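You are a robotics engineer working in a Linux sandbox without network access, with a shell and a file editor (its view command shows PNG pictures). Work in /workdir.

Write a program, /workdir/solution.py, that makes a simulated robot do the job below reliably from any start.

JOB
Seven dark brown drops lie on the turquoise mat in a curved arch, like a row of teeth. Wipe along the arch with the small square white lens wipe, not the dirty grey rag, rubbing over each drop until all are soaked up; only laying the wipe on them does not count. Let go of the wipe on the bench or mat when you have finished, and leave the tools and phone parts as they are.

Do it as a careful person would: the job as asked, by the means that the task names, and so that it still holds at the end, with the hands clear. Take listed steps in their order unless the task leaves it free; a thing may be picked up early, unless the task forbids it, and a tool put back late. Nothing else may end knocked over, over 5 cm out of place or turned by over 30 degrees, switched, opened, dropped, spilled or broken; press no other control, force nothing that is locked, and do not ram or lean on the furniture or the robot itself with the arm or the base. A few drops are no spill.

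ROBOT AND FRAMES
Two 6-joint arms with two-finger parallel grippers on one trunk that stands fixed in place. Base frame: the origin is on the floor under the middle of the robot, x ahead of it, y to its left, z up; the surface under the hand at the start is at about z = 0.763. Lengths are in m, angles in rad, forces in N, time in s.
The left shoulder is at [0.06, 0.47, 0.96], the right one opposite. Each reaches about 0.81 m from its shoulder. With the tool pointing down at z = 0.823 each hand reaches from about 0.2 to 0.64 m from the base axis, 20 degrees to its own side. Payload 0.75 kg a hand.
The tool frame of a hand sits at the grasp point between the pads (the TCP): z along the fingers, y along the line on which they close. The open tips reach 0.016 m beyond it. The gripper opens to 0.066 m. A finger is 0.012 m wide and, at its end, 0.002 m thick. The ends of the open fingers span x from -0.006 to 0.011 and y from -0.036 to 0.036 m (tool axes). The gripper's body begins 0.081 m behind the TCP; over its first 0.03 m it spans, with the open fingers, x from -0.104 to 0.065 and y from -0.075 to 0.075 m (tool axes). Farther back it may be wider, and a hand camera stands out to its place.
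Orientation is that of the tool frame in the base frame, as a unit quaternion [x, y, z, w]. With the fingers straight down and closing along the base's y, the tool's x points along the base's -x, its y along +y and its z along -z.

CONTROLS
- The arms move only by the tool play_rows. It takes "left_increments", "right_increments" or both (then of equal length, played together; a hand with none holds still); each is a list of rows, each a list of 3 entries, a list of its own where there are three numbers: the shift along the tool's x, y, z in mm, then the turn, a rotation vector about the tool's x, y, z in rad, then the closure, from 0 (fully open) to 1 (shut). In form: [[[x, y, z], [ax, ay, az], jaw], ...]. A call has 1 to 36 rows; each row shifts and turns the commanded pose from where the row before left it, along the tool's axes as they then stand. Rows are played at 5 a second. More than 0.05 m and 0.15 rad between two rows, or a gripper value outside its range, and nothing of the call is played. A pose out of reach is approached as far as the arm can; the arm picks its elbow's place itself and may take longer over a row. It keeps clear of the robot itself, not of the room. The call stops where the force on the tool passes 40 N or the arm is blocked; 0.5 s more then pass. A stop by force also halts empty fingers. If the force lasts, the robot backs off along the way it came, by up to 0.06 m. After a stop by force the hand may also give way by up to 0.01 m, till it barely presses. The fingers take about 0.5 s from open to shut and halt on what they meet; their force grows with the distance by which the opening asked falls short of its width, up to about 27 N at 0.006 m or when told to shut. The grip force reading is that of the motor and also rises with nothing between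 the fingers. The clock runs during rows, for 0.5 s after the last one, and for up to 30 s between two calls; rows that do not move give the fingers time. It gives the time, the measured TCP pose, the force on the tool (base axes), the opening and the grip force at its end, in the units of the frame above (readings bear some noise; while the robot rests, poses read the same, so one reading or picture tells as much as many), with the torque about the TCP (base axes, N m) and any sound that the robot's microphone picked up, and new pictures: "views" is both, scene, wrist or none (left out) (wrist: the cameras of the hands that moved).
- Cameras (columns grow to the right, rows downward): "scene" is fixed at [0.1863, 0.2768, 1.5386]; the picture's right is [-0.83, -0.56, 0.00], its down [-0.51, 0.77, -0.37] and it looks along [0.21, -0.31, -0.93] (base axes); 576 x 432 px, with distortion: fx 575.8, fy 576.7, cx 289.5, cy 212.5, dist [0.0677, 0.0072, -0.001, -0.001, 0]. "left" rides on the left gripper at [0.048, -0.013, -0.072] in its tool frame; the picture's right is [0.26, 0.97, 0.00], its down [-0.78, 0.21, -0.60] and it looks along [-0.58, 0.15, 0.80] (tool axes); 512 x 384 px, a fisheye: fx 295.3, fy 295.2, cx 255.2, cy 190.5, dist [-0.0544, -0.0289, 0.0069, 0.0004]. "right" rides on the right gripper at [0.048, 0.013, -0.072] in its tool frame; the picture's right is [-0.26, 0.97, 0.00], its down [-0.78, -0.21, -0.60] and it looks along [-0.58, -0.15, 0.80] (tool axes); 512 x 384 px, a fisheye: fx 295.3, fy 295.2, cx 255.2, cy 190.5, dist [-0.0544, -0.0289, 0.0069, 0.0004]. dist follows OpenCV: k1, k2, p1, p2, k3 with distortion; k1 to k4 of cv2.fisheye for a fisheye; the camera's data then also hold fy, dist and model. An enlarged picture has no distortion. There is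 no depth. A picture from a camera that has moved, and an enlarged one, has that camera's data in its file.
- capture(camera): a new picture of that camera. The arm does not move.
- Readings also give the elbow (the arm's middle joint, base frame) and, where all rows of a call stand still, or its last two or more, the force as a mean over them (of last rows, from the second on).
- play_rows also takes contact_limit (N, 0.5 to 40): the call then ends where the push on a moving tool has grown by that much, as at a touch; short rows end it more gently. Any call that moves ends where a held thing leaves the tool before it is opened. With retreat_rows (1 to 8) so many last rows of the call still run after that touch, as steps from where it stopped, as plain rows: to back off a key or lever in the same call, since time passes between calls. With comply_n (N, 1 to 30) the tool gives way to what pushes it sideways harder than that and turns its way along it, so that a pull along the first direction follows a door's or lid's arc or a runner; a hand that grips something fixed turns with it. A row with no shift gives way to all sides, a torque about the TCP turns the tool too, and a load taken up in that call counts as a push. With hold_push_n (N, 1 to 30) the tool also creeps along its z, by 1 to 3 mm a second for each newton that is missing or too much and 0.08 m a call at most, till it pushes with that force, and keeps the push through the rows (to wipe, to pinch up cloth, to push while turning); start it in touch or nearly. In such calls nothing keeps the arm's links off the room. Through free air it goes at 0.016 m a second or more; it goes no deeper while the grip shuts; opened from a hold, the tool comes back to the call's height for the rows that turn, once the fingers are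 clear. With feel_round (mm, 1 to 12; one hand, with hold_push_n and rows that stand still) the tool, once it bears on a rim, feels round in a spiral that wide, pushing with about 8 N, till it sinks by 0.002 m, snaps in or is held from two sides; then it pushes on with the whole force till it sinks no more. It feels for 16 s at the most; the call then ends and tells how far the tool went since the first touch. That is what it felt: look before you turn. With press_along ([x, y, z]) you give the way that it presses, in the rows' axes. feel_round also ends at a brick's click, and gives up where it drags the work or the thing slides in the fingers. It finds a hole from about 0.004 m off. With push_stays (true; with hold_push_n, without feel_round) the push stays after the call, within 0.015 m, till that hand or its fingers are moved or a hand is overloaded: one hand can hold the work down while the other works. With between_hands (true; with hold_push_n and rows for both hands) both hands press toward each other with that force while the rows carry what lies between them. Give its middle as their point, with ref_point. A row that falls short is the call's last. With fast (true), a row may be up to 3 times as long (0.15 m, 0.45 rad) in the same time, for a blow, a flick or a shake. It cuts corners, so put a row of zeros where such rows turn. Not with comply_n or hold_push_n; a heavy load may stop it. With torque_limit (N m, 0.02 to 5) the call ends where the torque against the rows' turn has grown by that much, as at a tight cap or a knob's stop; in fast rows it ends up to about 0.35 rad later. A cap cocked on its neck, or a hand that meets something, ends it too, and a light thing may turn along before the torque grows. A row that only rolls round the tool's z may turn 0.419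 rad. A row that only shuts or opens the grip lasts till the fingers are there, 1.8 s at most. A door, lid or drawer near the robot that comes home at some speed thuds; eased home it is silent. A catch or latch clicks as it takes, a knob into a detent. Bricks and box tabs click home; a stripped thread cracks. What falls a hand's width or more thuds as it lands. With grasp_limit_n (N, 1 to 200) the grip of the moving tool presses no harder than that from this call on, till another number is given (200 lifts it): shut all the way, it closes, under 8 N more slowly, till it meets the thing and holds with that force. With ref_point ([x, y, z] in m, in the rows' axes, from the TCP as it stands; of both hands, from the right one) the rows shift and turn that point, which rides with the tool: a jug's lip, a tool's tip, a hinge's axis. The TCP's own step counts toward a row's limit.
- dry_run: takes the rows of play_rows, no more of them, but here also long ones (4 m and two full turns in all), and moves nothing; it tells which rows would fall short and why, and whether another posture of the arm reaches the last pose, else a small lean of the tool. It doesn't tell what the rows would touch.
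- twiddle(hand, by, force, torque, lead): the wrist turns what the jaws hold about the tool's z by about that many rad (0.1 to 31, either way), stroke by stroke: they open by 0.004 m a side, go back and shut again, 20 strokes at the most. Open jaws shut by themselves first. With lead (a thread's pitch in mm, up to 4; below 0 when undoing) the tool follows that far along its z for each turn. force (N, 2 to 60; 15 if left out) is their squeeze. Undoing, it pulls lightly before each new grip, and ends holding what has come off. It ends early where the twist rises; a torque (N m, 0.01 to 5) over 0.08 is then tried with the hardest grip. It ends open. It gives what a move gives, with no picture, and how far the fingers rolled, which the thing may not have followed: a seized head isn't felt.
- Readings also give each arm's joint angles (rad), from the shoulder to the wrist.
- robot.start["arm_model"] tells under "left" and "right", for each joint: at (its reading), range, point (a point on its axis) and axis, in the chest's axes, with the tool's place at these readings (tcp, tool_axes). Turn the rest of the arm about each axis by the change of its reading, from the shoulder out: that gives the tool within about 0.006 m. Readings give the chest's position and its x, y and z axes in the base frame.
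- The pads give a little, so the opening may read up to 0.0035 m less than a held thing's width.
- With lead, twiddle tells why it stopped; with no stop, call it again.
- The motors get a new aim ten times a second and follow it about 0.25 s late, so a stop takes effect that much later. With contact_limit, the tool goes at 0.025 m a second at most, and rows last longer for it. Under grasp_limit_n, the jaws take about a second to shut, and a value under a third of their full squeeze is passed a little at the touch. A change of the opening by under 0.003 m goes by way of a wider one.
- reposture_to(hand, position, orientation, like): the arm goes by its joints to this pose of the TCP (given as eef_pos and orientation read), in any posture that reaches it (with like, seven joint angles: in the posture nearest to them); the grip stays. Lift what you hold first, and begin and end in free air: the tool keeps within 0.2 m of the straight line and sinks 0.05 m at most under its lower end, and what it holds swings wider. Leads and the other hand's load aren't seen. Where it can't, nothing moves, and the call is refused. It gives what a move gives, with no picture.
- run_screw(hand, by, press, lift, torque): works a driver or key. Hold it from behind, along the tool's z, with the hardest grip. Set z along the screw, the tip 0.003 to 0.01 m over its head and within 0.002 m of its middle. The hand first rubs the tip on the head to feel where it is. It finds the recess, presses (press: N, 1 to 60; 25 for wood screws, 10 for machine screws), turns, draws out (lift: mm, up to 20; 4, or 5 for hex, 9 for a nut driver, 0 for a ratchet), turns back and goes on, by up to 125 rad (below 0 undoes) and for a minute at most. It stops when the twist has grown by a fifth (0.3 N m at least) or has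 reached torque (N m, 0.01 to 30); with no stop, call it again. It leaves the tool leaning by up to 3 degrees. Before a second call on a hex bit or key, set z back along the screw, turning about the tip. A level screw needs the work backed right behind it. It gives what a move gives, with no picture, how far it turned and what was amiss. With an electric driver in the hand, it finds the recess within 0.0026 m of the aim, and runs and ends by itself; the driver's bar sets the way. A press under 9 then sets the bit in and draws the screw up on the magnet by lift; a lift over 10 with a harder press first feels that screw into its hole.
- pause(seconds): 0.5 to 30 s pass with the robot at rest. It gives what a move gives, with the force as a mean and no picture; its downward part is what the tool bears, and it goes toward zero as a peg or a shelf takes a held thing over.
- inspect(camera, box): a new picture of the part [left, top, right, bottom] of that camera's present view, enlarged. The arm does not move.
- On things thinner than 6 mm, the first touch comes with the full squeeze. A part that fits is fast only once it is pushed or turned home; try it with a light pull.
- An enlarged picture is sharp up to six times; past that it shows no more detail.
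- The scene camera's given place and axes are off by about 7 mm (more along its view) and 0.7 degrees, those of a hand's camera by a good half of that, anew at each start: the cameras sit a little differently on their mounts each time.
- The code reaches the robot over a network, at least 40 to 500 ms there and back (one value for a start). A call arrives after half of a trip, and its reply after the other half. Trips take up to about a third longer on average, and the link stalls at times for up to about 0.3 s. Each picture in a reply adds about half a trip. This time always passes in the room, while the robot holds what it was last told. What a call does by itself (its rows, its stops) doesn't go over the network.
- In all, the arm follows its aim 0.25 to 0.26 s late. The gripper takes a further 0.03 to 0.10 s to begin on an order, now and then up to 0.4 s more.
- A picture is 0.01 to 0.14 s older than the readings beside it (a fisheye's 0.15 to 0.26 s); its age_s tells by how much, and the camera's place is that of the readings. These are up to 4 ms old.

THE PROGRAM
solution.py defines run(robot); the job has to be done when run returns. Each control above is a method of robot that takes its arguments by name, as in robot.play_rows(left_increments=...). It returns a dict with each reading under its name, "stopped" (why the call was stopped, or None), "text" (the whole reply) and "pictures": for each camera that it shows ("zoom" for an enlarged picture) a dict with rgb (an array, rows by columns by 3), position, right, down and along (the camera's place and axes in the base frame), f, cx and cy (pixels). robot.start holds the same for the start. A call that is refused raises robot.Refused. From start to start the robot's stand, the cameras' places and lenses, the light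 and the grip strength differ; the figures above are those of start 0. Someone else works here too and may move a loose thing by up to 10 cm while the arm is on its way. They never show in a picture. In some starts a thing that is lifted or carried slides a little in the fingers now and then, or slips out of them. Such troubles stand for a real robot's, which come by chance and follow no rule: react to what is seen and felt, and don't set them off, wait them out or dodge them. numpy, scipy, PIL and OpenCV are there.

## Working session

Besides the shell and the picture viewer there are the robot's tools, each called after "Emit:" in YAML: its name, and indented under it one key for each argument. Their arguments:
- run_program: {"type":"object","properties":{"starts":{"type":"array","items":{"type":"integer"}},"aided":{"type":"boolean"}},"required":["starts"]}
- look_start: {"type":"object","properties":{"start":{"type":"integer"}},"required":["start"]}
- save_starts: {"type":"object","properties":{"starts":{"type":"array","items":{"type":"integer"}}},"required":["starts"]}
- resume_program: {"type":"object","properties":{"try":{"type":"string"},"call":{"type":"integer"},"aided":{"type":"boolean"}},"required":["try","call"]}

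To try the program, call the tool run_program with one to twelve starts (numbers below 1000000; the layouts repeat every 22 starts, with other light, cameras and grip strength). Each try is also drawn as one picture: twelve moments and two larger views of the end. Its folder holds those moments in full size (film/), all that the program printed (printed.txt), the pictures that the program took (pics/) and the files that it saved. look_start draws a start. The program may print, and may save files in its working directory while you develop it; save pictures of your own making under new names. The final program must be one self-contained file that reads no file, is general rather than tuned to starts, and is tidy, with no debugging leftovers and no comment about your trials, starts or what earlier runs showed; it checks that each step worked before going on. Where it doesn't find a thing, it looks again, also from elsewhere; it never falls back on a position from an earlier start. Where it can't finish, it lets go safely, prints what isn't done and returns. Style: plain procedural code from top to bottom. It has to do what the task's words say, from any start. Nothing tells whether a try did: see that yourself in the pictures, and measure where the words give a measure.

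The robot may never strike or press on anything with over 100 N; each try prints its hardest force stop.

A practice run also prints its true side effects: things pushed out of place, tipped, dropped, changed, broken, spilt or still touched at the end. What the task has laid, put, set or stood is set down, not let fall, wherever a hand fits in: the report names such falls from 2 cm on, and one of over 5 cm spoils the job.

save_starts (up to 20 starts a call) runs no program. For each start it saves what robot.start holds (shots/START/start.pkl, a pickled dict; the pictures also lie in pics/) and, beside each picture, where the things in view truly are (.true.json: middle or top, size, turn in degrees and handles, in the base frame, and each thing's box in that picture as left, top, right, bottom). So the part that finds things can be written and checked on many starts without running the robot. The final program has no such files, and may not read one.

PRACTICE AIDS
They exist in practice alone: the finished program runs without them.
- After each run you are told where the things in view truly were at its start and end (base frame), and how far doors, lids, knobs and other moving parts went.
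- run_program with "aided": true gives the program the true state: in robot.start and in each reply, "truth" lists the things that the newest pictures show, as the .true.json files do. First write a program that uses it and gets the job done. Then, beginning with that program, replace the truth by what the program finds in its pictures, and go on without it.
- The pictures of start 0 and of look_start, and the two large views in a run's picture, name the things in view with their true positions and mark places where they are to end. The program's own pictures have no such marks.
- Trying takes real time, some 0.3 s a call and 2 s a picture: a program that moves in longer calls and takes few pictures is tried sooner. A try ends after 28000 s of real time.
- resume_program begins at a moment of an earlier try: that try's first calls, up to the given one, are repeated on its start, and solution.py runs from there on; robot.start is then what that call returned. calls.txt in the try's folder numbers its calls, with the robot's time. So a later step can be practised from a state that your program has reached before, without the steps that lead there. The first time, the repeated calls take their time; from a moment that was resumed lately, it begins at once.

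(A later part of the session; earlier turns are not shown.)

View /tmp/o.png

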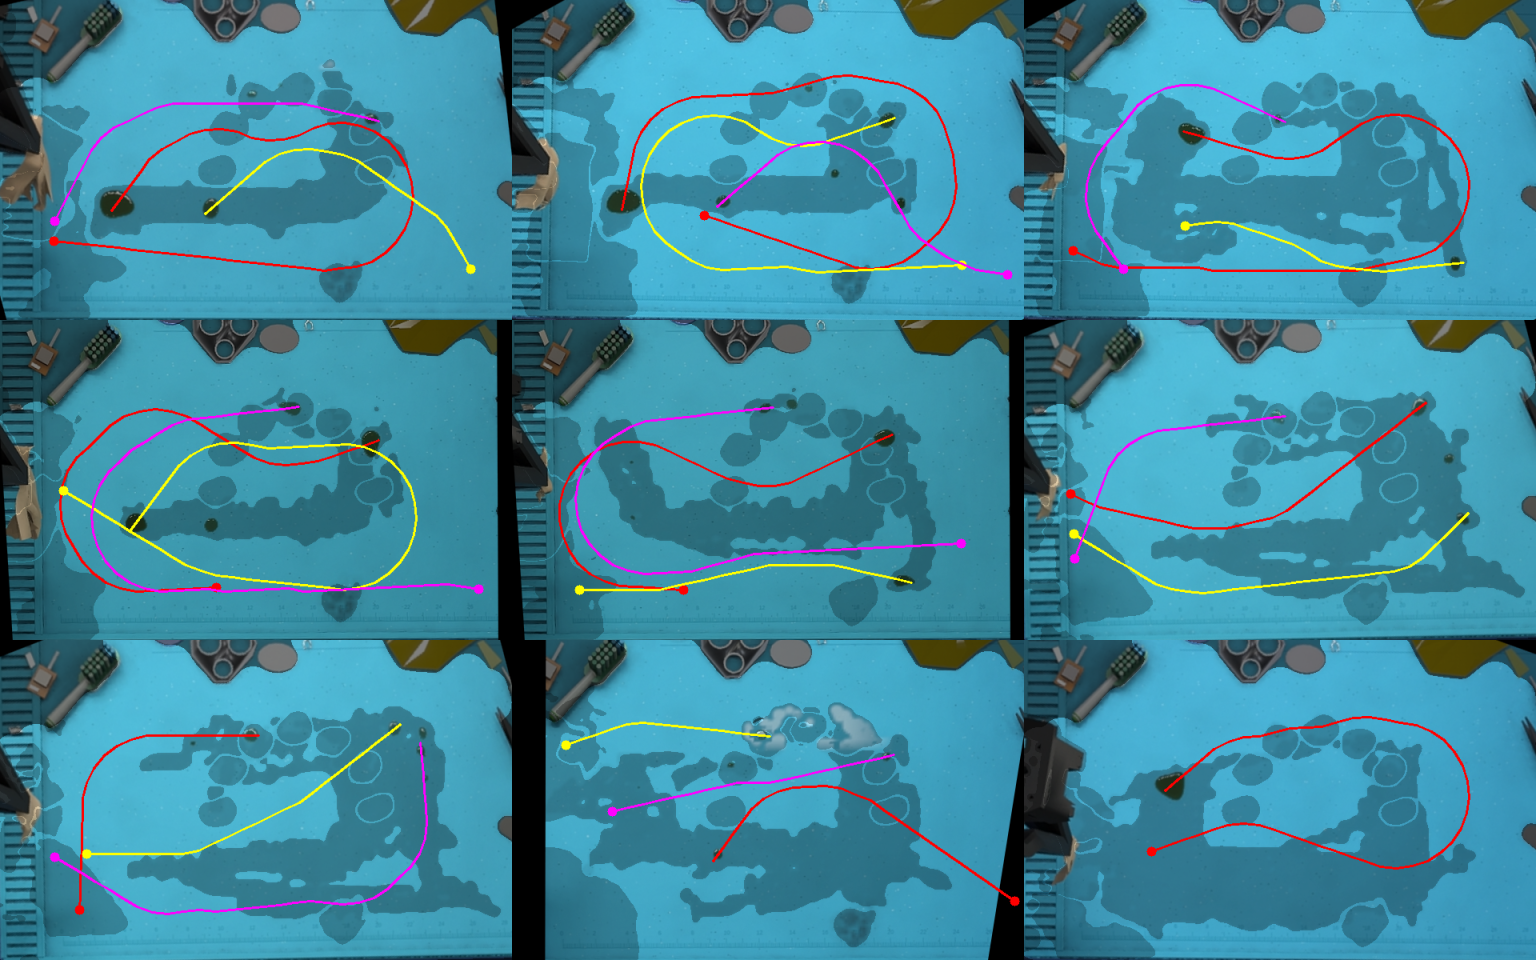

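```bash
cd /workdir; cat dev/main.py; cmp dev/main.py solution.py
```

```text
"""Wipe the arch of drops off the repair mat with the white lens wipe (left hand)."""
import cv2
import numpy as np
from scipy.ndimage import gaussian_filter1d
from scipy.spatial.transform import Rotation

MAT_Z = 0.763
TOUCH_Z = MAT_Z + 0.016                 # TCP height with the fingertips on the mat
LOW_Z = TOUCH_Z + 0.035                 # TCP height from which the hand comes down on the mat
HOP_Z = TOUCH_Z + 0.055                 # TCP height at which the wipe hangs clear of the mat
LOOK_Z = TOUCH_Z + 0.09                 # TCP height from which the hand camera sees the whole wipe
DOWN = np.diag([-1.0, 1.0, -1.0])       # fingers down, closing along the base's y
SHOULDER = np.array([0.06, 0.47])
REACH = 0.59                            # of the fingertips on the mat, from the shoulder
YAW_MIDDLE, YAW_RANGE = -0.8, 2.7       # how far the wrist can turn the hand about the vertical
RIGHT_PARK = [0.19, -0.18, 1.05]
LEFT_PARKS = [[0.36, 0.42, 1.0], [0.22, 0.3, 1.05], [0.42, 0.5, 1.05]]
SLACK = 0.0075                          # how far joint friction makes the tool trail its command
SAG = 0.006                             # how far it keeps the tool over its command going out, and under it coming in
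SLOPE = 0.04                            # how far the hand goes on while it lands
SOAK_SPEED = 0.006                      # slow enough for the wipe to take up a whole drop
DRAW_SPEED = 0.013                      # slow enough for liquid to follow a full wipe
LIFT = 0.011                            # fingertips this far off the mat let the wipe trail flat on it
TAIL = 0.035                            # how far the wipe trails behind the fingertips
OFFSETS = [0.007, 0.001, 0.012]         # how far it may trail to their right
MARGIN = 0.032                          # room that a stroke leaves to other things and to the edge of the mat
STEP = 0.01                             # strokes are planned in pieces of this length
SPECK = 4e-6                            # area under which a dot is not told from the grain of the mat
DROPS = 7
STROKES = 15

CELL = 0.0005                           # maps of the bench: columns run along x, rows along y
ORIGIN = np.array([0.15, -0.2])
GRID = ORIGIN + CELL * np.dstack(np.meshgrid(np.arange(1000), np.arange(1400)))
def log(*a):  # DEV
    with open('log.txt', 'a') as f: print(*[np.round(x, 4).tolist() if isinstance(x, np.ndarray) else x for x in a], file=f)  # DEV


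# ---------------------------------------------------------------- seeing

def cells(points):
    """Column and row in the maps of base-frame points."""
    return np.clip(np.rint((np.asarray(points) - ORIGIN) / CELL), 0, [999, 1399]).astype(np.int32)


def value_at(field, points):
    index = cells(points)
    return field[index[..., 1], index[..., 0]]


def disc(width):
    size = int(width / CELL) | 1
    return cv2.getStructuringElement(cv2.MORPH_ELLIPSE, (size, size))


def band(path, width):
    """Map of the ground along a path."""
    return cv2.polylines(np.zeros(GRID.shape[:2], np.uint8), [cells(path)], False, 1, int(width / CELL))


def project(picture, points):
    """Pixels at which points on the mat appear in a picture."""
    rays = np.concatenate([points, np.full_like(points[..., :1], MAT_Z)], -1) - picture["position"]
    x, y, z = (rays @ np.asarray(picture[axis]) for axis in ("right", "down", "along"))
    radius = np.maximum(np.hypot(x, y), 1e-9)
    angle = np.minimum(np.arctan2(radius, z), 1.2)
    k = picture.get("dist")
    if picture.get("model") == "fisheye":
        bent = angle * np.polyval([*k[::-1], 1], angle ** 2)
    elif k is not None:
        bent = np.tan(angle) * np.polyval([k[4], k[1], k[0], 1], np.tan(angle) ** 2)
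    else:
        bent = np.tan(angle)
    return np.stack([picture["cx"] + picture["f"] * bent * x / radius,
                     picture["cy"] + picture.get("fy", picture["f"]) * bent * y / radius], -1)


def top_view(picture, shift=0.0):
    """Maps of a picture: its shade, and where it shows mat, liquid, traces of it, and things of other colours."""
    pixels = project(picture, GRID - shift).astype(np.float32)
    colours = cv2.remap(picture["rgb"].astype(np.float32), pixels[..., 0], pixels[..., 1], cv2.INTER_LINEAR)
    colours = cv2.GaussianBlur(colours, (0, 0), 1.0)
    red, green, blue = colours.transpose(2, 0, 1)
    turquoise = (np.minimum(green, blue) > 1.5 * red) & (green > 0.74 * blue) & (blue > 0.9 * green) & (green > 45)
    mat_colour = np.median(colours[turquoise], axis=0) if turquoise.any() else np.inf
    r, g, b = (colours / mat_colour).transpose(2, 0, 1)
    liquid = (g > 1.13 * b) & (g < 0.8) & (r * b < 1.3 * g * g)
    pale = (red > 0.78 * blue) & (blue > 0.5 * red) & (r > 1.4)
    return {"shade": g, "mat": (g > 0.3) & (g > 0.78 * b) & (g < 1.13 * b) & (r < 1.5 * g),
            "liquid": liquid, "traces": liquid | (g > np.maximum(1.075, 0.835 + 0.3 * g) * b) & (green > 1.05 * red),
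            "pale": pale, "white": pale & (g > 0.95), "tan": pale & (red > 1.06 * blue) & (green > 0.75 * red),
            "dark": (g < 0.85) & (r > 1.6 * g) & ~liquid}


def blobs(mask, operation, width):
    """Middle, area and convex outline of each patch of a cleaned mask, the largest first."""
    mask = cv2.morphologyEx(mask.astype(np.uint8), operation, disc(width))
    found = []
    for outline in cv2.findContours(mask, cv2.RETR_EXTERNAL, cv2.CHAIN_APPROX_SIMPLE)[0]:
        hull = cv2.convexHull(outline)
        moments = cv2.moments(hull)
        if moments["m00"] > 0:
            middle = ORIGIN + CELL * np.array([moments["m10"], moments["m01"]]) / moments["m00"]
            found.append((middle, moments["m00"] * CELL ** 2, hull))
    return sorted(found, key=lambda blob: -blob[1])


def mat_around(view, middle, radius):
    """Share of a circle that lies on bare mat."""
    return value_at(view["mat"], middle + radius * way_of(np.arange(0, 6.2, 0.2))).mean()


def find_drops(view):
    """The longest chain of drops with mat around them, in order from its left end to its right."""
    drops = np.array([middle for middle, area, _ in blobs(view["liquid"], cv2.MORPH_CLOSE, 0.003)
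                      if 4e-5 < area < 3e-4 and mat_around(view, middle, 0.012) > 0.5])
    if len(drops) < 3:
        return np.zeros((0, 2))
    linked = np.linalg.matrix_power(np.linalg.norm(drops[:, None] - drops, axis=2) < 0.055, len(drops))
    drops = drops[linked[np.argmax(linked.sum(axis=1))]]
    angles = np.arctan2(*(drops - drops.mean(axis=0)).T)
    order = np.argsort(angles)
    gaps = np.diff(angles[order], append=angles[order[0]] + 2 * np.pi)
    drops = np.roll(drops[order], -1 - np.argmax(gaps), axis=0)
    return drops if drops[0, 1] > drops[-1, 1] else drops[::-1]


def find_wipe(view, bench):
    """Middle of the wipe, or None; notes the yaw at which to pinch it.

    Dry, it is a white square, or a large pale thing on ground that was clear. Wet, it is a small tan wad.
    """
    for middle, area, hull in blobs(view["pale"], cv2.MORPH_OPEN, 0.009):
        if not 1.5e-3 < area < 9e-3 or np.linalg.norm(middle - bench["arch"].mean(axis=0)) > 0.24:
            continue
        sides = CELL * np.array(cv2.minAreaRect(hull)[1])
        square = area > max(3.5e-3, 0.8 * sides.prod()) and sides.max() < 1.5 * sides.min()
        if square and value_at(view["white"], middle) or value_at(bench["clear"], middle):
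            bench["clear"] |= cv2.dilate(cv2.fillConvexPoly(np.zeros_like(bench["clear"]), hull, 1), disc(0.01))
            bench["pinch yaw"] = 0.0
            return middle
    for middle, area, hull in blobs(view["tan"], cv2.MORPH_CLOSE, 0.006):
        if area > 3e-5 and value_at(cv2.erode(bench["clear"], disc(0.024)), middle):
            long_side = max(np.diff(cv2.boxPoints(cv2.minAreaRect(hull)), axis=0), key=np.linalg.norm)
            bench["pinch yaw"] = (np.arctan2(long_side[1], long_side[0]) + np.pi / 2) % np.pi - np.pi / 2
            return middle
    return None


def scene_view(robot, shift=0.0, around=None):
    """Top view from the scene camera, enlarged round a place if one is given."""
    picture = robot.start["pictures"]["scene"]
    if around is None:
        return top_view(robot.capture(camera="scene")["pictures"]["scene"], shift)
    corners = project(picture, around - shift + 0.115 * np.array([[-1, -1], [-1, 1], [1, -1], [1, 1]]))
    corners = np.clip(corners, 0, np.array(picture["rgb"].shape[1::-1]) - 1).astype(int)
    log("ZOOM")  # DEV
    box = corners.min(axis=0).tolist() + corners.max(axis=0).tolist()
    return top_view(robot.inspect(camera="scene", box=box)["pictures"]["zoom"], shift)


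def hand_view(arm):
    arm["now"] = arm["robot"].pause(seconds=0.5)
    return top_view(arm["robot"].capture(camera="left")["pictures"]["left"])


# ---------------------------------------------------------------- moving
# A pose is [x, y, z, roll, pitch, yaw] of the TCP; with all angles zero the hand stands as DOWN.

def axes_of(pose):
    return Rotation.from_euler("XYZ", pose[3:]).as_matrix() @ DOWN


def tcp(arm):
    return np.array(arm["now"][arm["hand"] + "_eef_pos"])


def aim_at_reading(arm):
    turn = Rotation.from_quat(arm["now"][arm["hand"] + "_orientation"]) * Rotation.from_matrix(DOWN)
    roll, pitch, yaw = turn.as_euler("XYZ")
    arm["aim"] = np.array([*tcp(arm), roll, pitch, np.unwrap([arm["aim"][5], yaw])[1]])


def new_arm(robot, hand):
    arm = {"robot": robot, "hand": hand, "now": robot.start, "jaw": 0.0, "aim": np.zeros(6)}
    aim_at_reading(arm)
    return arm


def play(arm, poses, push=None):
    """Lead the hand through poses, one a row, bearing down if a push is given; False if it did not get through."""
    down = (-axes_of(arm["aim"])[2]).tolist()
    options = {"hold_push_n": push, "press_along": down} if push else {}
    rows = []
    for pose in np.array(poses):
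        if push:
            pose[2] = arm["aim"][2]
        axes = axes_of(arm["aim"])
        turn = Rotation.from_matrix(axes.T @ axes_of(pose)).as_rotvec()
        rows.append([(1000 * (pose - arm["aim"])[:3] @ axes).tolist(), turn.tolist(), arm["jaw"]])
        arm["aim"] = pose
    arm["now"] = arm["robot"].play_rows(**{arm["hand"] + "_increments": rows}, views="none", **options)
    n = arm["now"]; h = arm["hand"]  # DEV
    log("   ", len(rows), push or "", "t", n["time"], tcp(arm), ((arm["aim"][:3] - tcp(arm)) * 1000).round(), arm["aim"][3:].round(2), "F", n[h + "_force"], "open", n[h + "_opening"], (n["stopped"] or "")[:200], "REACH" if "out of reach" in n["text"] else "", [k for k in n if len(k) > 28 and "allow" not in k] or "")  # DEV
    if arm["now"]["stopped"] or "out of reach" in arm["now"]["text"]:
        aim_at_reading(arm)
        return False
    if push:
        arm["aim"][2] = tcp(arm)[2] - 0.01
    return True


def evenly(points, lengths):
    """Points along a line of points, at most one apart when its pieces have these lengths."""
    along = np.concatenate([[0], np.cumsum(lengths)])
    marks = np.linspace(0, along[-1], int(along[-1]) + 2)
    return np.column_stack([np.interp(marks, along, axis) for axis in np.transpose(points)])


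def follow(arm, poses, step, push=None):
    """Go through poses in rows of a length (one for all, or one for each), shorter where the hand turns."""
    poses = np.vstack([arm["aim"], poses])
    change = np.diff(poses, axis=0)
    shifts = np.linalg.norm(change[:, :2] if push else change[:, :3], axis=1)
    rows = evenly(poses, np.maximum(shifts / step, np.linalg.norm(change[:, 3:], axis=1) / 0.135))[1:]
    return all(play(arm, part, push) for part in np.split(rows, range(len(rows) % 36 or 36, len(rows), 36)))


def move(arm, place, angles=(0, 0, 0), speed=0.13):
    """Go straight to a pose, and correct until the reading is near it."""
    target = np.array([*place, *angles], dtype=float)
    for _ in range(3):
        if follow(arm, target, speed / 5):
            if np.linalg.norm(place - tcp(arm)) < 0.022:
                return True
            target[:3] += np.clip(place - tcp(arm), -0.015, 0.015)
    return False


def rise(arm, height):
    return arm["aim"][2] >= height or move(arm, [*arm["aim"][:2], height], arm["aim"][3:], 0.075)


def touch_down(arm, place, angles):
    """Lower the fingertips onto the mat at a place, until they bear on it."""
    if not (move(arm, [*place, LOW_Z], angles) and move(arm, [*place, TOUCH_Z + 0.002], angles, 0.06)):
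        return False
    for _ in range(4):
        before = tcp(arm)[2]
        play(arm, [arm["aim"]] * 3, push=4)
        if tcp(arm)[2] < TOUCH_Z + 0.008 and before - tcp(arm)[2] < 0.002:
            return True
    return False


def unit(vectors):
    return vectors / np.linalg.norm(vectors, axis=-1, keepdims=True)


def way_of(headings):
    return np.stack([np.cos(headings), np.sin(headings)], -1)


def left_of(ways):
    return ways[..., ::-1] * [-1, 1]


def yaw_along(ways):
    """Yaws at which the flat of the fingers faces these ways, in the turn that the wrist reaches best."""
    yaws = np.unwrap(np.arctan2(ways[:, 1], ways[:, 0])) + np.pi / 2
    return yaws - 2 * np.pi * np.round(((yaws.min() + yaws.max()) / 2 - YAW_MIDDLE) / (2 * np.pi))


def glide(arm, path, speeds, lift=0.0, push=None):
    """Land on a slope and rub along a path, at a speed for each of its points, bearing down if a push is given.

    The hand turns with the path, so that the wipe always trails behind it and is not rolled into a ball.
    It aims ahead by the slack of the joints, and points outward where the arm would else be stretched.
    """
    log("GLIDE", np.array(path))  # DEV
    marks = np.column_stack([path, np.broadcast_to(speeds, len(path))])
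    marks = evenly(marks, np.linalg.norm(np.diff(path, axis=0), axis=1) / 0.002)
    points = marks[:, :2]
    ways = unit(gaussian_filter1d(np.gradient(points, axis=0), 5, axis=0, mode="nearest"))
    outward = unit(points - SHOULDER)
    lean = outward * np.clip(4 * (np.linalg.norm(points - SHOULDER, axis=1, keepdims=True) - 0.53), 0, 0.3)
    out, left = (np.clip(3 * (ways * axis).sum(axis=1, keepdims=True), -1, 1) for axis in (outward, left_of(outward)))
    aims = points - (TOUCH_Z - MAT_Z) * lean + SLACK * (out * outward + left * left_of(outward))
    yaws = np.clip(yaw_along(ways), YAW_MIDDLE - YAW_RANGE, YAW_MIDDLE + YAW_RANGE)
    poses = np.column_stack([aims, TOUCH_Z + lift + SAG * (0.5 - out), lean[:, 1], -lean[:, 0], yaws])
    poses[0, 2] = TOUCH_Z + lift - SAG * (0.4 + 0.5 * out[0, 0]) if lift else TOUCH_Z - 0.005

    if not (rise(arm, HOP_Z) and move(arm, [*aims[0] - SLOPE * ways[0], HOP_Z], poses[0, 3:])
            and follow(arm, poses[0], 0.015)):
        return False
    side = left_of(ways[0])
    poses[:, :2] += side * np.clip((aims[0] - SLACK * ways[0] - tcp(arm)[:2]) @ side, -0.01, 0.01)
    for part in np.array_split(np.arange(1, len(poses)), len(poses) // 20 + 1):
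        if not follow(arm, poses[part], marks[part, 2] / 5, push):
            return False
        poses[:, 2] += 0.6 * np.clip(TOUCH_Z + lift - tcp(arm)[2], -0.005, 0.005)
    return np.linalg.norm(tcp(arm)[:2] - points[-1]) < 0.025


def holding(arm):
    return arm["jaw"] == 1.0 and 0.0003 < arm["now"]["left_opening"] < 0.015


def let_go(arm, place):
    """Open the fingers just over the mat, where nothing can fall from them."""
    move(arm, [*place, TOUCH_Z + 0.01], speed=0.06)
    for arm["jaw"] in (0.8, 0.5):
        play(arm, [arm["aim"]] * 3)


# ---------------------------------------------------------------- the steps of the job

def study_bench(arm):
    """Find the arch, the wipe and the clear ground, in the frame in which the arm reads its own place."""
    robot = arm["robot"]
    arch = np.zeros((0, 2))
    for park in LEFT_PARKS:
        move(arm, park)
        picture = robot.capture(camera="scene")["pictures"]["scene"]
        rough = find_drops(top_view(picture))
        if len(rough):
            arch = max(arch, rough, find_drops(scene_view(robot, around=rough.mean(axis=0))), key=len)
        if len(arch) >= DROPS:
            break
    log("arch", arch)  # DEV
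    if len(arch) < 4:
        return None

    # The hand camera, low over the drops, tells by how much the scene camera is off.
    for back, height in ((0.005, LOW_Z), (0.03, LOW_Z + 0.02), (-0.02, LOW_Z + 0.04)):
        above = arch.mean(axis=0) - [back, 0]
        move(arm, [*above, LOOK_Z + 0.04])
        move(arm, [*above, height], speed=0.1)
        seen = find_drops(hand_view(arm))
        pairs = (seen[:, None] - arch).reshape(-1, 2)
        agree = np.linalg.norm(pairs[:, None] - pairs, axis=2) < 0.007
        if len(pairs) and agree.sum(axis=1).max() >= 4:
            break
    else:
        return None
    shift = np.median(pairs[agree[np.argmax(agree.sum(axis=1))]], axis=0)
    log("seen", seen, "shift", shift, "from", agree.sum(axis=1).max())  # DEV
    return map_bench(top_view(picture, shift), arch + shift, shift)


def map_bench(view, arch, shift):
    clear = cv2.morphologyEx(view["mat"].astype(np.uint8), cv2.MORPH_CLOSE, disc(0.003)) | band(arch, 0.03)
    bench = {"arch": arch, "shift": shift, "clear": clear, "rubbed": band(arch, 0.06),
             "home": arch[0] + [0, 0.065]}
    bench["wipe"] = find_wipe(view, bench)
    patches = cv2.connectedComponents(cv2.morphologyEx(clear, cv2.MORPH_OPEN, disc(0.025)))[1]
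    bench["clear"] = np.uint8(patches == value_at(patches, arch[len(arch) // 2]))
    return bench


def hover_over_wipe(arm, bench):
    """Bring the hand over the wipe and see that it is there; look for it afresh where it is not."""
    for park in [None] + LEFT_PARKS:
        if park is not None:
            rise(arm, LOOK_Z + 0.06)
            move(arm, park)
            bench["wipe"] = find_wipe(scene_view(arm["robot"], bench["shift"]), bench)
        for _ in range(3):
            if bench["wipe"] is None:
                break
            move(arm, [*bench["wipe"] + [0.005, 0], LOOK_Z])
            seen = find_wipe(hand_view(arm), bench)
            log("wipe", bench["wipe"], "hand camera", seen)  # DEV
            if seen is not None and np.linalg.norm(seen - bench["wipe"]) < 0.016:
                return True
            bench["wipe"] = seen
    return False


def pick_up_wipe(arm, bench):
    """Pinch up a fold of the wipe. Both fingertips must bear on it, so each new try leans the hand anew."""
    for tries, lean in enumerate((0, -0.05, 0.05, -0.09, 0.09, -0.025, 0.025, 0)):
        if arm["jaw"] == 1.0:
            move(arm, [*bench["wipe"], HOP_Z])
            let_go(arm, bench["wipe"])
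        arm["jaw"] = 0.0
        rise(arm, LOOK_Z)
        if not hover_over_wipe(arm, bench):
            return False
        arm["jaw"], yaw = 0.3, bench["pinch yaw"]
        if touch_down(arm, bench["wipe"] + [0.004, -0.004], (lean * np.cos(yaw), lean * np.sin(yaw), yaw)):
            arm["jaw"] = 1.0
            play(arm, [arm["aim"]] * 3)
            rise(arm, HOP_Z)
            log("PINCH", lean, holding(arm), arm["now"]["left_opening"], arm["now"]["left_grasp_force"])  # DEV
            if holding(arm) and (arm["now"]["left_opening"] > 0.0012 or tries > 3):
                return True
    return False


def rub(arm, bench, path, speeds, lift=0.0, push=None):
    """Rub along a path with the wipe; if the wipe is lost on the way, take it up again and repeat."""
    bench["rubbed"] |= band(path, 0.08)
    for _ in range(4):
        if not (holding(arm) or pick_up_wipe(arm, bench)):
            return False
        done = glide(arm, path, speeds, lift, push)
        arm["robot"].capture(camera="left"); log("HANDPIC")  # DEV
        bench["wipe"] = tcp(arm)[:2]
        rise(arm, HOP_Z)
        if done or holding(arm):
            return done and (holding(arm) or pick_up_wipe(arm, bench))
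    return False


def rub_arch(arm, bench):
    """Rub slowly over the drops from the left end of the arch to its right, and back along a lane before it."""
    arch = bench["arch"]
    across = unit(arch[0] - arch[-1])
    inward = left_of(across)
    line = arch + 0.002 * unit(arch - (arch[0] + arch[-1]) / 2)
    turn = np.radians([0, 30, 60, 90])[:, None]
    bend = line[-1] + 0.025 * ((1 + np.sin(turn)) * inward + (1 - np.cos(turn)) * across)
    path = np.array([line[0] + 0.025 * inward, *line, *bend, arch[0] + 0.05 * inward + 0.085 * across])
    return rub(arm, bench, path, np.where(np.arange(len(path)) <= len(arch), SOAK_SPEED, DRAW_SPEED), push=2)


def survey(arm, bench):
    """Hold the wipe aside and look at the mat; None if the arm hides it from every place."""
    rise(arm, HOP_Z)
    aside = [*bench["home"] + [-0.01, 0.055], LOOK_Z - 0.015]
    for place, roll in [(aside, -0.7)] + [(park, 0) for park in LEFT_PARKS]:
        move(arm, place, (roll, 0, 0))
        view = scene_view(arm["robot"], bench["shift"], bench["arch"].mean(axis=0) + [-0.03, 0.025])
        hidden = cv2.morphologyEx(np.uint8(view["dark"]), cv2.MORPH_OPEN, disc(0.008)) & band(bench["arch"], 0.05)
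        log("hidden", hidden.sum() * CELL ** 2 * 1e6, "t", arm["now"]["time"])  # DEV
        if hidden.sum() * CELL ** 2 < 2e-4:
            return view
    return None


def find_puddles(bench, view):
    """Middle and area of the liquid that is left where the wipe has been, the largest puddle first."""
    hand = cv2.morphologyEx(np.uint8(view["dark"] | view["tan"]), cv2.MORPH_OPEN, disc(0.003))
    ground = bench["rubbed"] & cv2.erode(bench["clear"] & ~hand, disc(0.012))
    found = [(middle, area) for middle, area, _ in blobs(view["traces"] & ground, cv2.MORPH_CLOSE, 0.002)
             if area > SPECK]
    log("SURVEY area", round(sum(a for _, a in found) * 1e6), [(round(a * 1e6), *m.round(3).tolist()) for m, a in found])  # DEV
    return found


def dry_ground(bench, view):
    """Map of the mat that has kept its shade; where it is damp it is a few percent darker, or it shines."""
    before, now = (cv2.GaussianBlur(v["shade"], (0, 0), 3) + 0.01 for v in (bench["before"], view))
    change = now / before
    change /= np.percentile(change[view["mat"] & bench["before"]["mat"]], 65)
    return np.uint8(np.abs(change - 1) < 0.03)


def stroke_through(bench, dry, puddle, area, tried):
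    """The stroke through a puddle that best rubs it out on dry mat and keeps clear of other things, or None.

    A full wipe draws liquid along behind it, gathers more on damp mat and loses it on dry mat.
    Strokes set out in all directions and grow piece by piece; the best of each place and heading is kept.
    A puddle that has outlasted strokes along the tried ways is met from another side.
    The stroke is given as two lines: that of the fingertips, and that of the trailing end of the wipe.
    """
    room = CELL * cv2.distanceTransform(bench["clear"], cv2.DIST_L2, 5)
    margin = min(MARGIN, value_at(room, puddle) - 0.003)
    dryness = cv2.blur(np.float32(dry), (36, 36))
    near_arch = band(bench["arch"], 0.03)
    middle_heading, heading_range = YAW_MIDDLE - np.pi / 2, YAW_RANGE + 0.3

    headings = middle_heading + np.arange(-heading_range, heading_range, 0.11)
    along = np.arange(-TAIL, TAIL, STEP)
    lines = puddle + along[:, None] * way_of(headings)[:, None]
    free = (value_at(room, lines) > np.minimum(margin, np.interp(along, [-TAIL, 0], [0.012, MARGIN]))).all(axis=1)
    tips, headings = lines[free][:, along > -STEP], headings[free]
    tails = tips - TAIL * way_of(headings)[:, None]
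    loads = np.full(len(tips), 1e6 * area + 30)
    costs = 8 * np.maximum(way_of(headings) @ np.reshape(tried, (-1, 2)).T, 0).sum(axis=1)

    best_cost, best = np.inf, None
    for pieces in range(45):
        tips, tails, headings, loads, costs = (np.repeat(x, 3, axis=0) for x in (tips, tails, headings, loads, costs))
        turns = np.resize([0, 0.22, -0.22], len(tips))
        headings += turns
        tip = tips[:, -1] + STEP * way_of(headings)
        tail = tip + TAIL * unit(tails[:, -1] - tip)
        tips, tails = np.hstack([tips, tip[:, None]]), np.hstack([tails, tail[:, None]])
        loads = np.maximum(loads + 2 - 8.5 * value_at(dryness, tail), 0)
        costs += 0.2 + 3 * np.abs(turns) + 0.6 * value_at(near_arch, tail)
        free = ((np.minimum(value_at(room, tip), value_at(room, tail)) > min(MARGIN, margin + 0.001 * pieces))
                & (np.linalg.norm(tip - SHOULDER, axis=1) < REACH) & (abs(headings - middle_heading) < heading_range))
        if not free.any():
            break
        order = np.flatnonzero(free)[np.argsort((loads + costs)[free])]
        places = np.rint(np.column_stack([tip / 0.008, headings / 0.22])[order]) @ [1, 1e3, 1e6]
        keep = order[np.sort(np.unique(places, return_index=True)[1])]
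        tips, tails, headings, loads, costs = (x[keep] for x in (tips, tails, headings, loads, costs))
        if pieces >= 3 and loads[0] + costs[0] < best_cost:
            best_cost, best = loads[0] + costs[0], (tips[0], tails[0])
    if best is not None: log("STROKE", puddle, round(area * 1e6), "heading", round(np.degrees(np.arctan2(*(best[0][1] - best[0][0])[::-1]))) % 360, "to", best[0][-1], "cost", round(best_cost, 1), "n", len(best[0]))  # DEV
    return best


def rub_leftovers(arm, bench):
    """Rub over whatever liquid is still to be seen; gives the puddles left at the end, or None if unseen."""
    strokes = []
    while True:
        view = survey(arm, bench)
        puddles = view and find_puddles(bench, view)
        if not puddles or len(strokes) >= STROKES:
            return puddles
        dry = dry_ground(bench, view)
        passed = np.zeros_like(dry)
        for middle, area in puddles[:3]:
            tried = [way for place, way in strokes if np.linalg.norm(place - middle) < 0.008]
            stroke = None if value_at(passed, middle) else stroke_through(bench, dry & ~passed, middle, area, tried)
            if stroke is None:
                log("SKIP")  # DEV
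                continue
            log("STYLE", len(tried) % 3)  # DEV
            tips, tails = stroke
            ways = unit(np.gradient(tips, axis=0))
            path = tips + OFFSETS[len(tried) % len(OFFSETS)] * left_of(ways)
            speeds = np.where(STEP * np.arange(len(path)) < 2 * TAIL, SOAK_SPEED, DRAW_SPEED)
            if not rub(arm, bench, path, speeds, LIFT) and not holding(arm):
                return puddles
            strokes.append((middle, ways[0]))
            passed |= band(tails, 0.024)
        if not passed.any():
            return puddles


def wipe_lies_apart(arm, bench):
    """Look from just over the mat whether the wipe lies there, and not at the fingertips."""
    for aside, height in (([0.03, 0.01], LOW_Z + 0.01), ([0.015, -0.015], LOW_Z + 0.025)):
        move(arm, [*bench["home"] + aside, height], speed=0.075)
        seen = find_wipe(hand_view(arm), bench)
        log("lying", seen, tcp(arm))  # DEV
        if seen is not None:
            return seen[0] < tcp(arm)[0] - 0.012
    return False


def put_down_wipe(arm, bench):
    """Trail the wipe onto the mat, ease the fingers open and draw them out of it; see that it stays behind.

    A wet wipe may cling to a finger. It is then rubbed off on the mat, never toward the edge of the bench.
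    """
    for lift, way in ((0.004, [0, -1]), (0.0, [0.7, -0.7]), (0.0, [0, -1]), (0.0, [0.7, -0.7]), (0.0, [0, -1])):
        path = bench["home"] + np.outer([-0.005, 0.015, 0.045], way)
        glide(arm, path[:2], 2 * DRAW_SPEED, lift)
        arm["jaw"] = 0.85
        play(arm, [arm["aim"]] * 3)
        move(arm, [*path[2], TOUCH_Z + lift], arm["aim"][3:], 2 * DRAW_SPEED)
        rise(arm, LOW_Z)
        if wipe_lies_apart(arm, bench):
            return True
    return False


def wipe_drops(arm, bench):
    """Take up the wipe and rub until the mat is clean; tells what is not done, if anything."""
    if not pick_up_wipe(arm, bench):
        return "the lens wipe could not be found and picked up, so no drop is wiped"
    bench["before"] = survey(arm, bench)
    if bench["before"] is None:
        return "the mat could not be seen, so no drop is wiped"
    if not (rub_arch(arm, bench) or holding(arm) and rub_arch(arm, bench)):
        return "the wipe could not be led along the whole arch"
    puddles = rub_leftovers(arm, bench)
    if puddles is None:
        return "the mat could not be seen after wiping, so liquid may be left"
    if puddles:
        return f"{len(puddles)} droplet(s), {1e6 * sum(area for _, area in puddles):.0f} mm2 in all, are left on the mat"
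    return None


def run(robot):
    arm = new_arm(robot, "left")
    bench = None
    try:
        move(new_arm(robot, "right"), RIGHT_PARK)
        bench = study_bench(arm)
        undone = wipe_drops(arm, bench) if bench else "the arch of drops was not found, so nothing is wiped"
    except robot.Refused as refusal:
        aim_at_reading(arm)
        undone = f"the wiping broke off at a refused call ({refusal})"
    print(f"Not done: {undone}." if undone else "The arch is wiped, and no drop is to be seen on the mat.")

    try:
        if arm["jaw"] == 1.0 and not put_down_wipe(arm, bench):
            print("Not done: the wipe was let go, but is not seen lying on the mat.")
        arm["jaw"] = 0.0
        rise(arm, LOOK_Z + 0.06)
        move(arm, LEFT_PARKS[0])
        robot.capture(camera="scene")  # DEV
    except robot.Refused as refusal:
        print(f"Not done: letting go and clearing the hand broke off at a refused call ({refusal}).")
```

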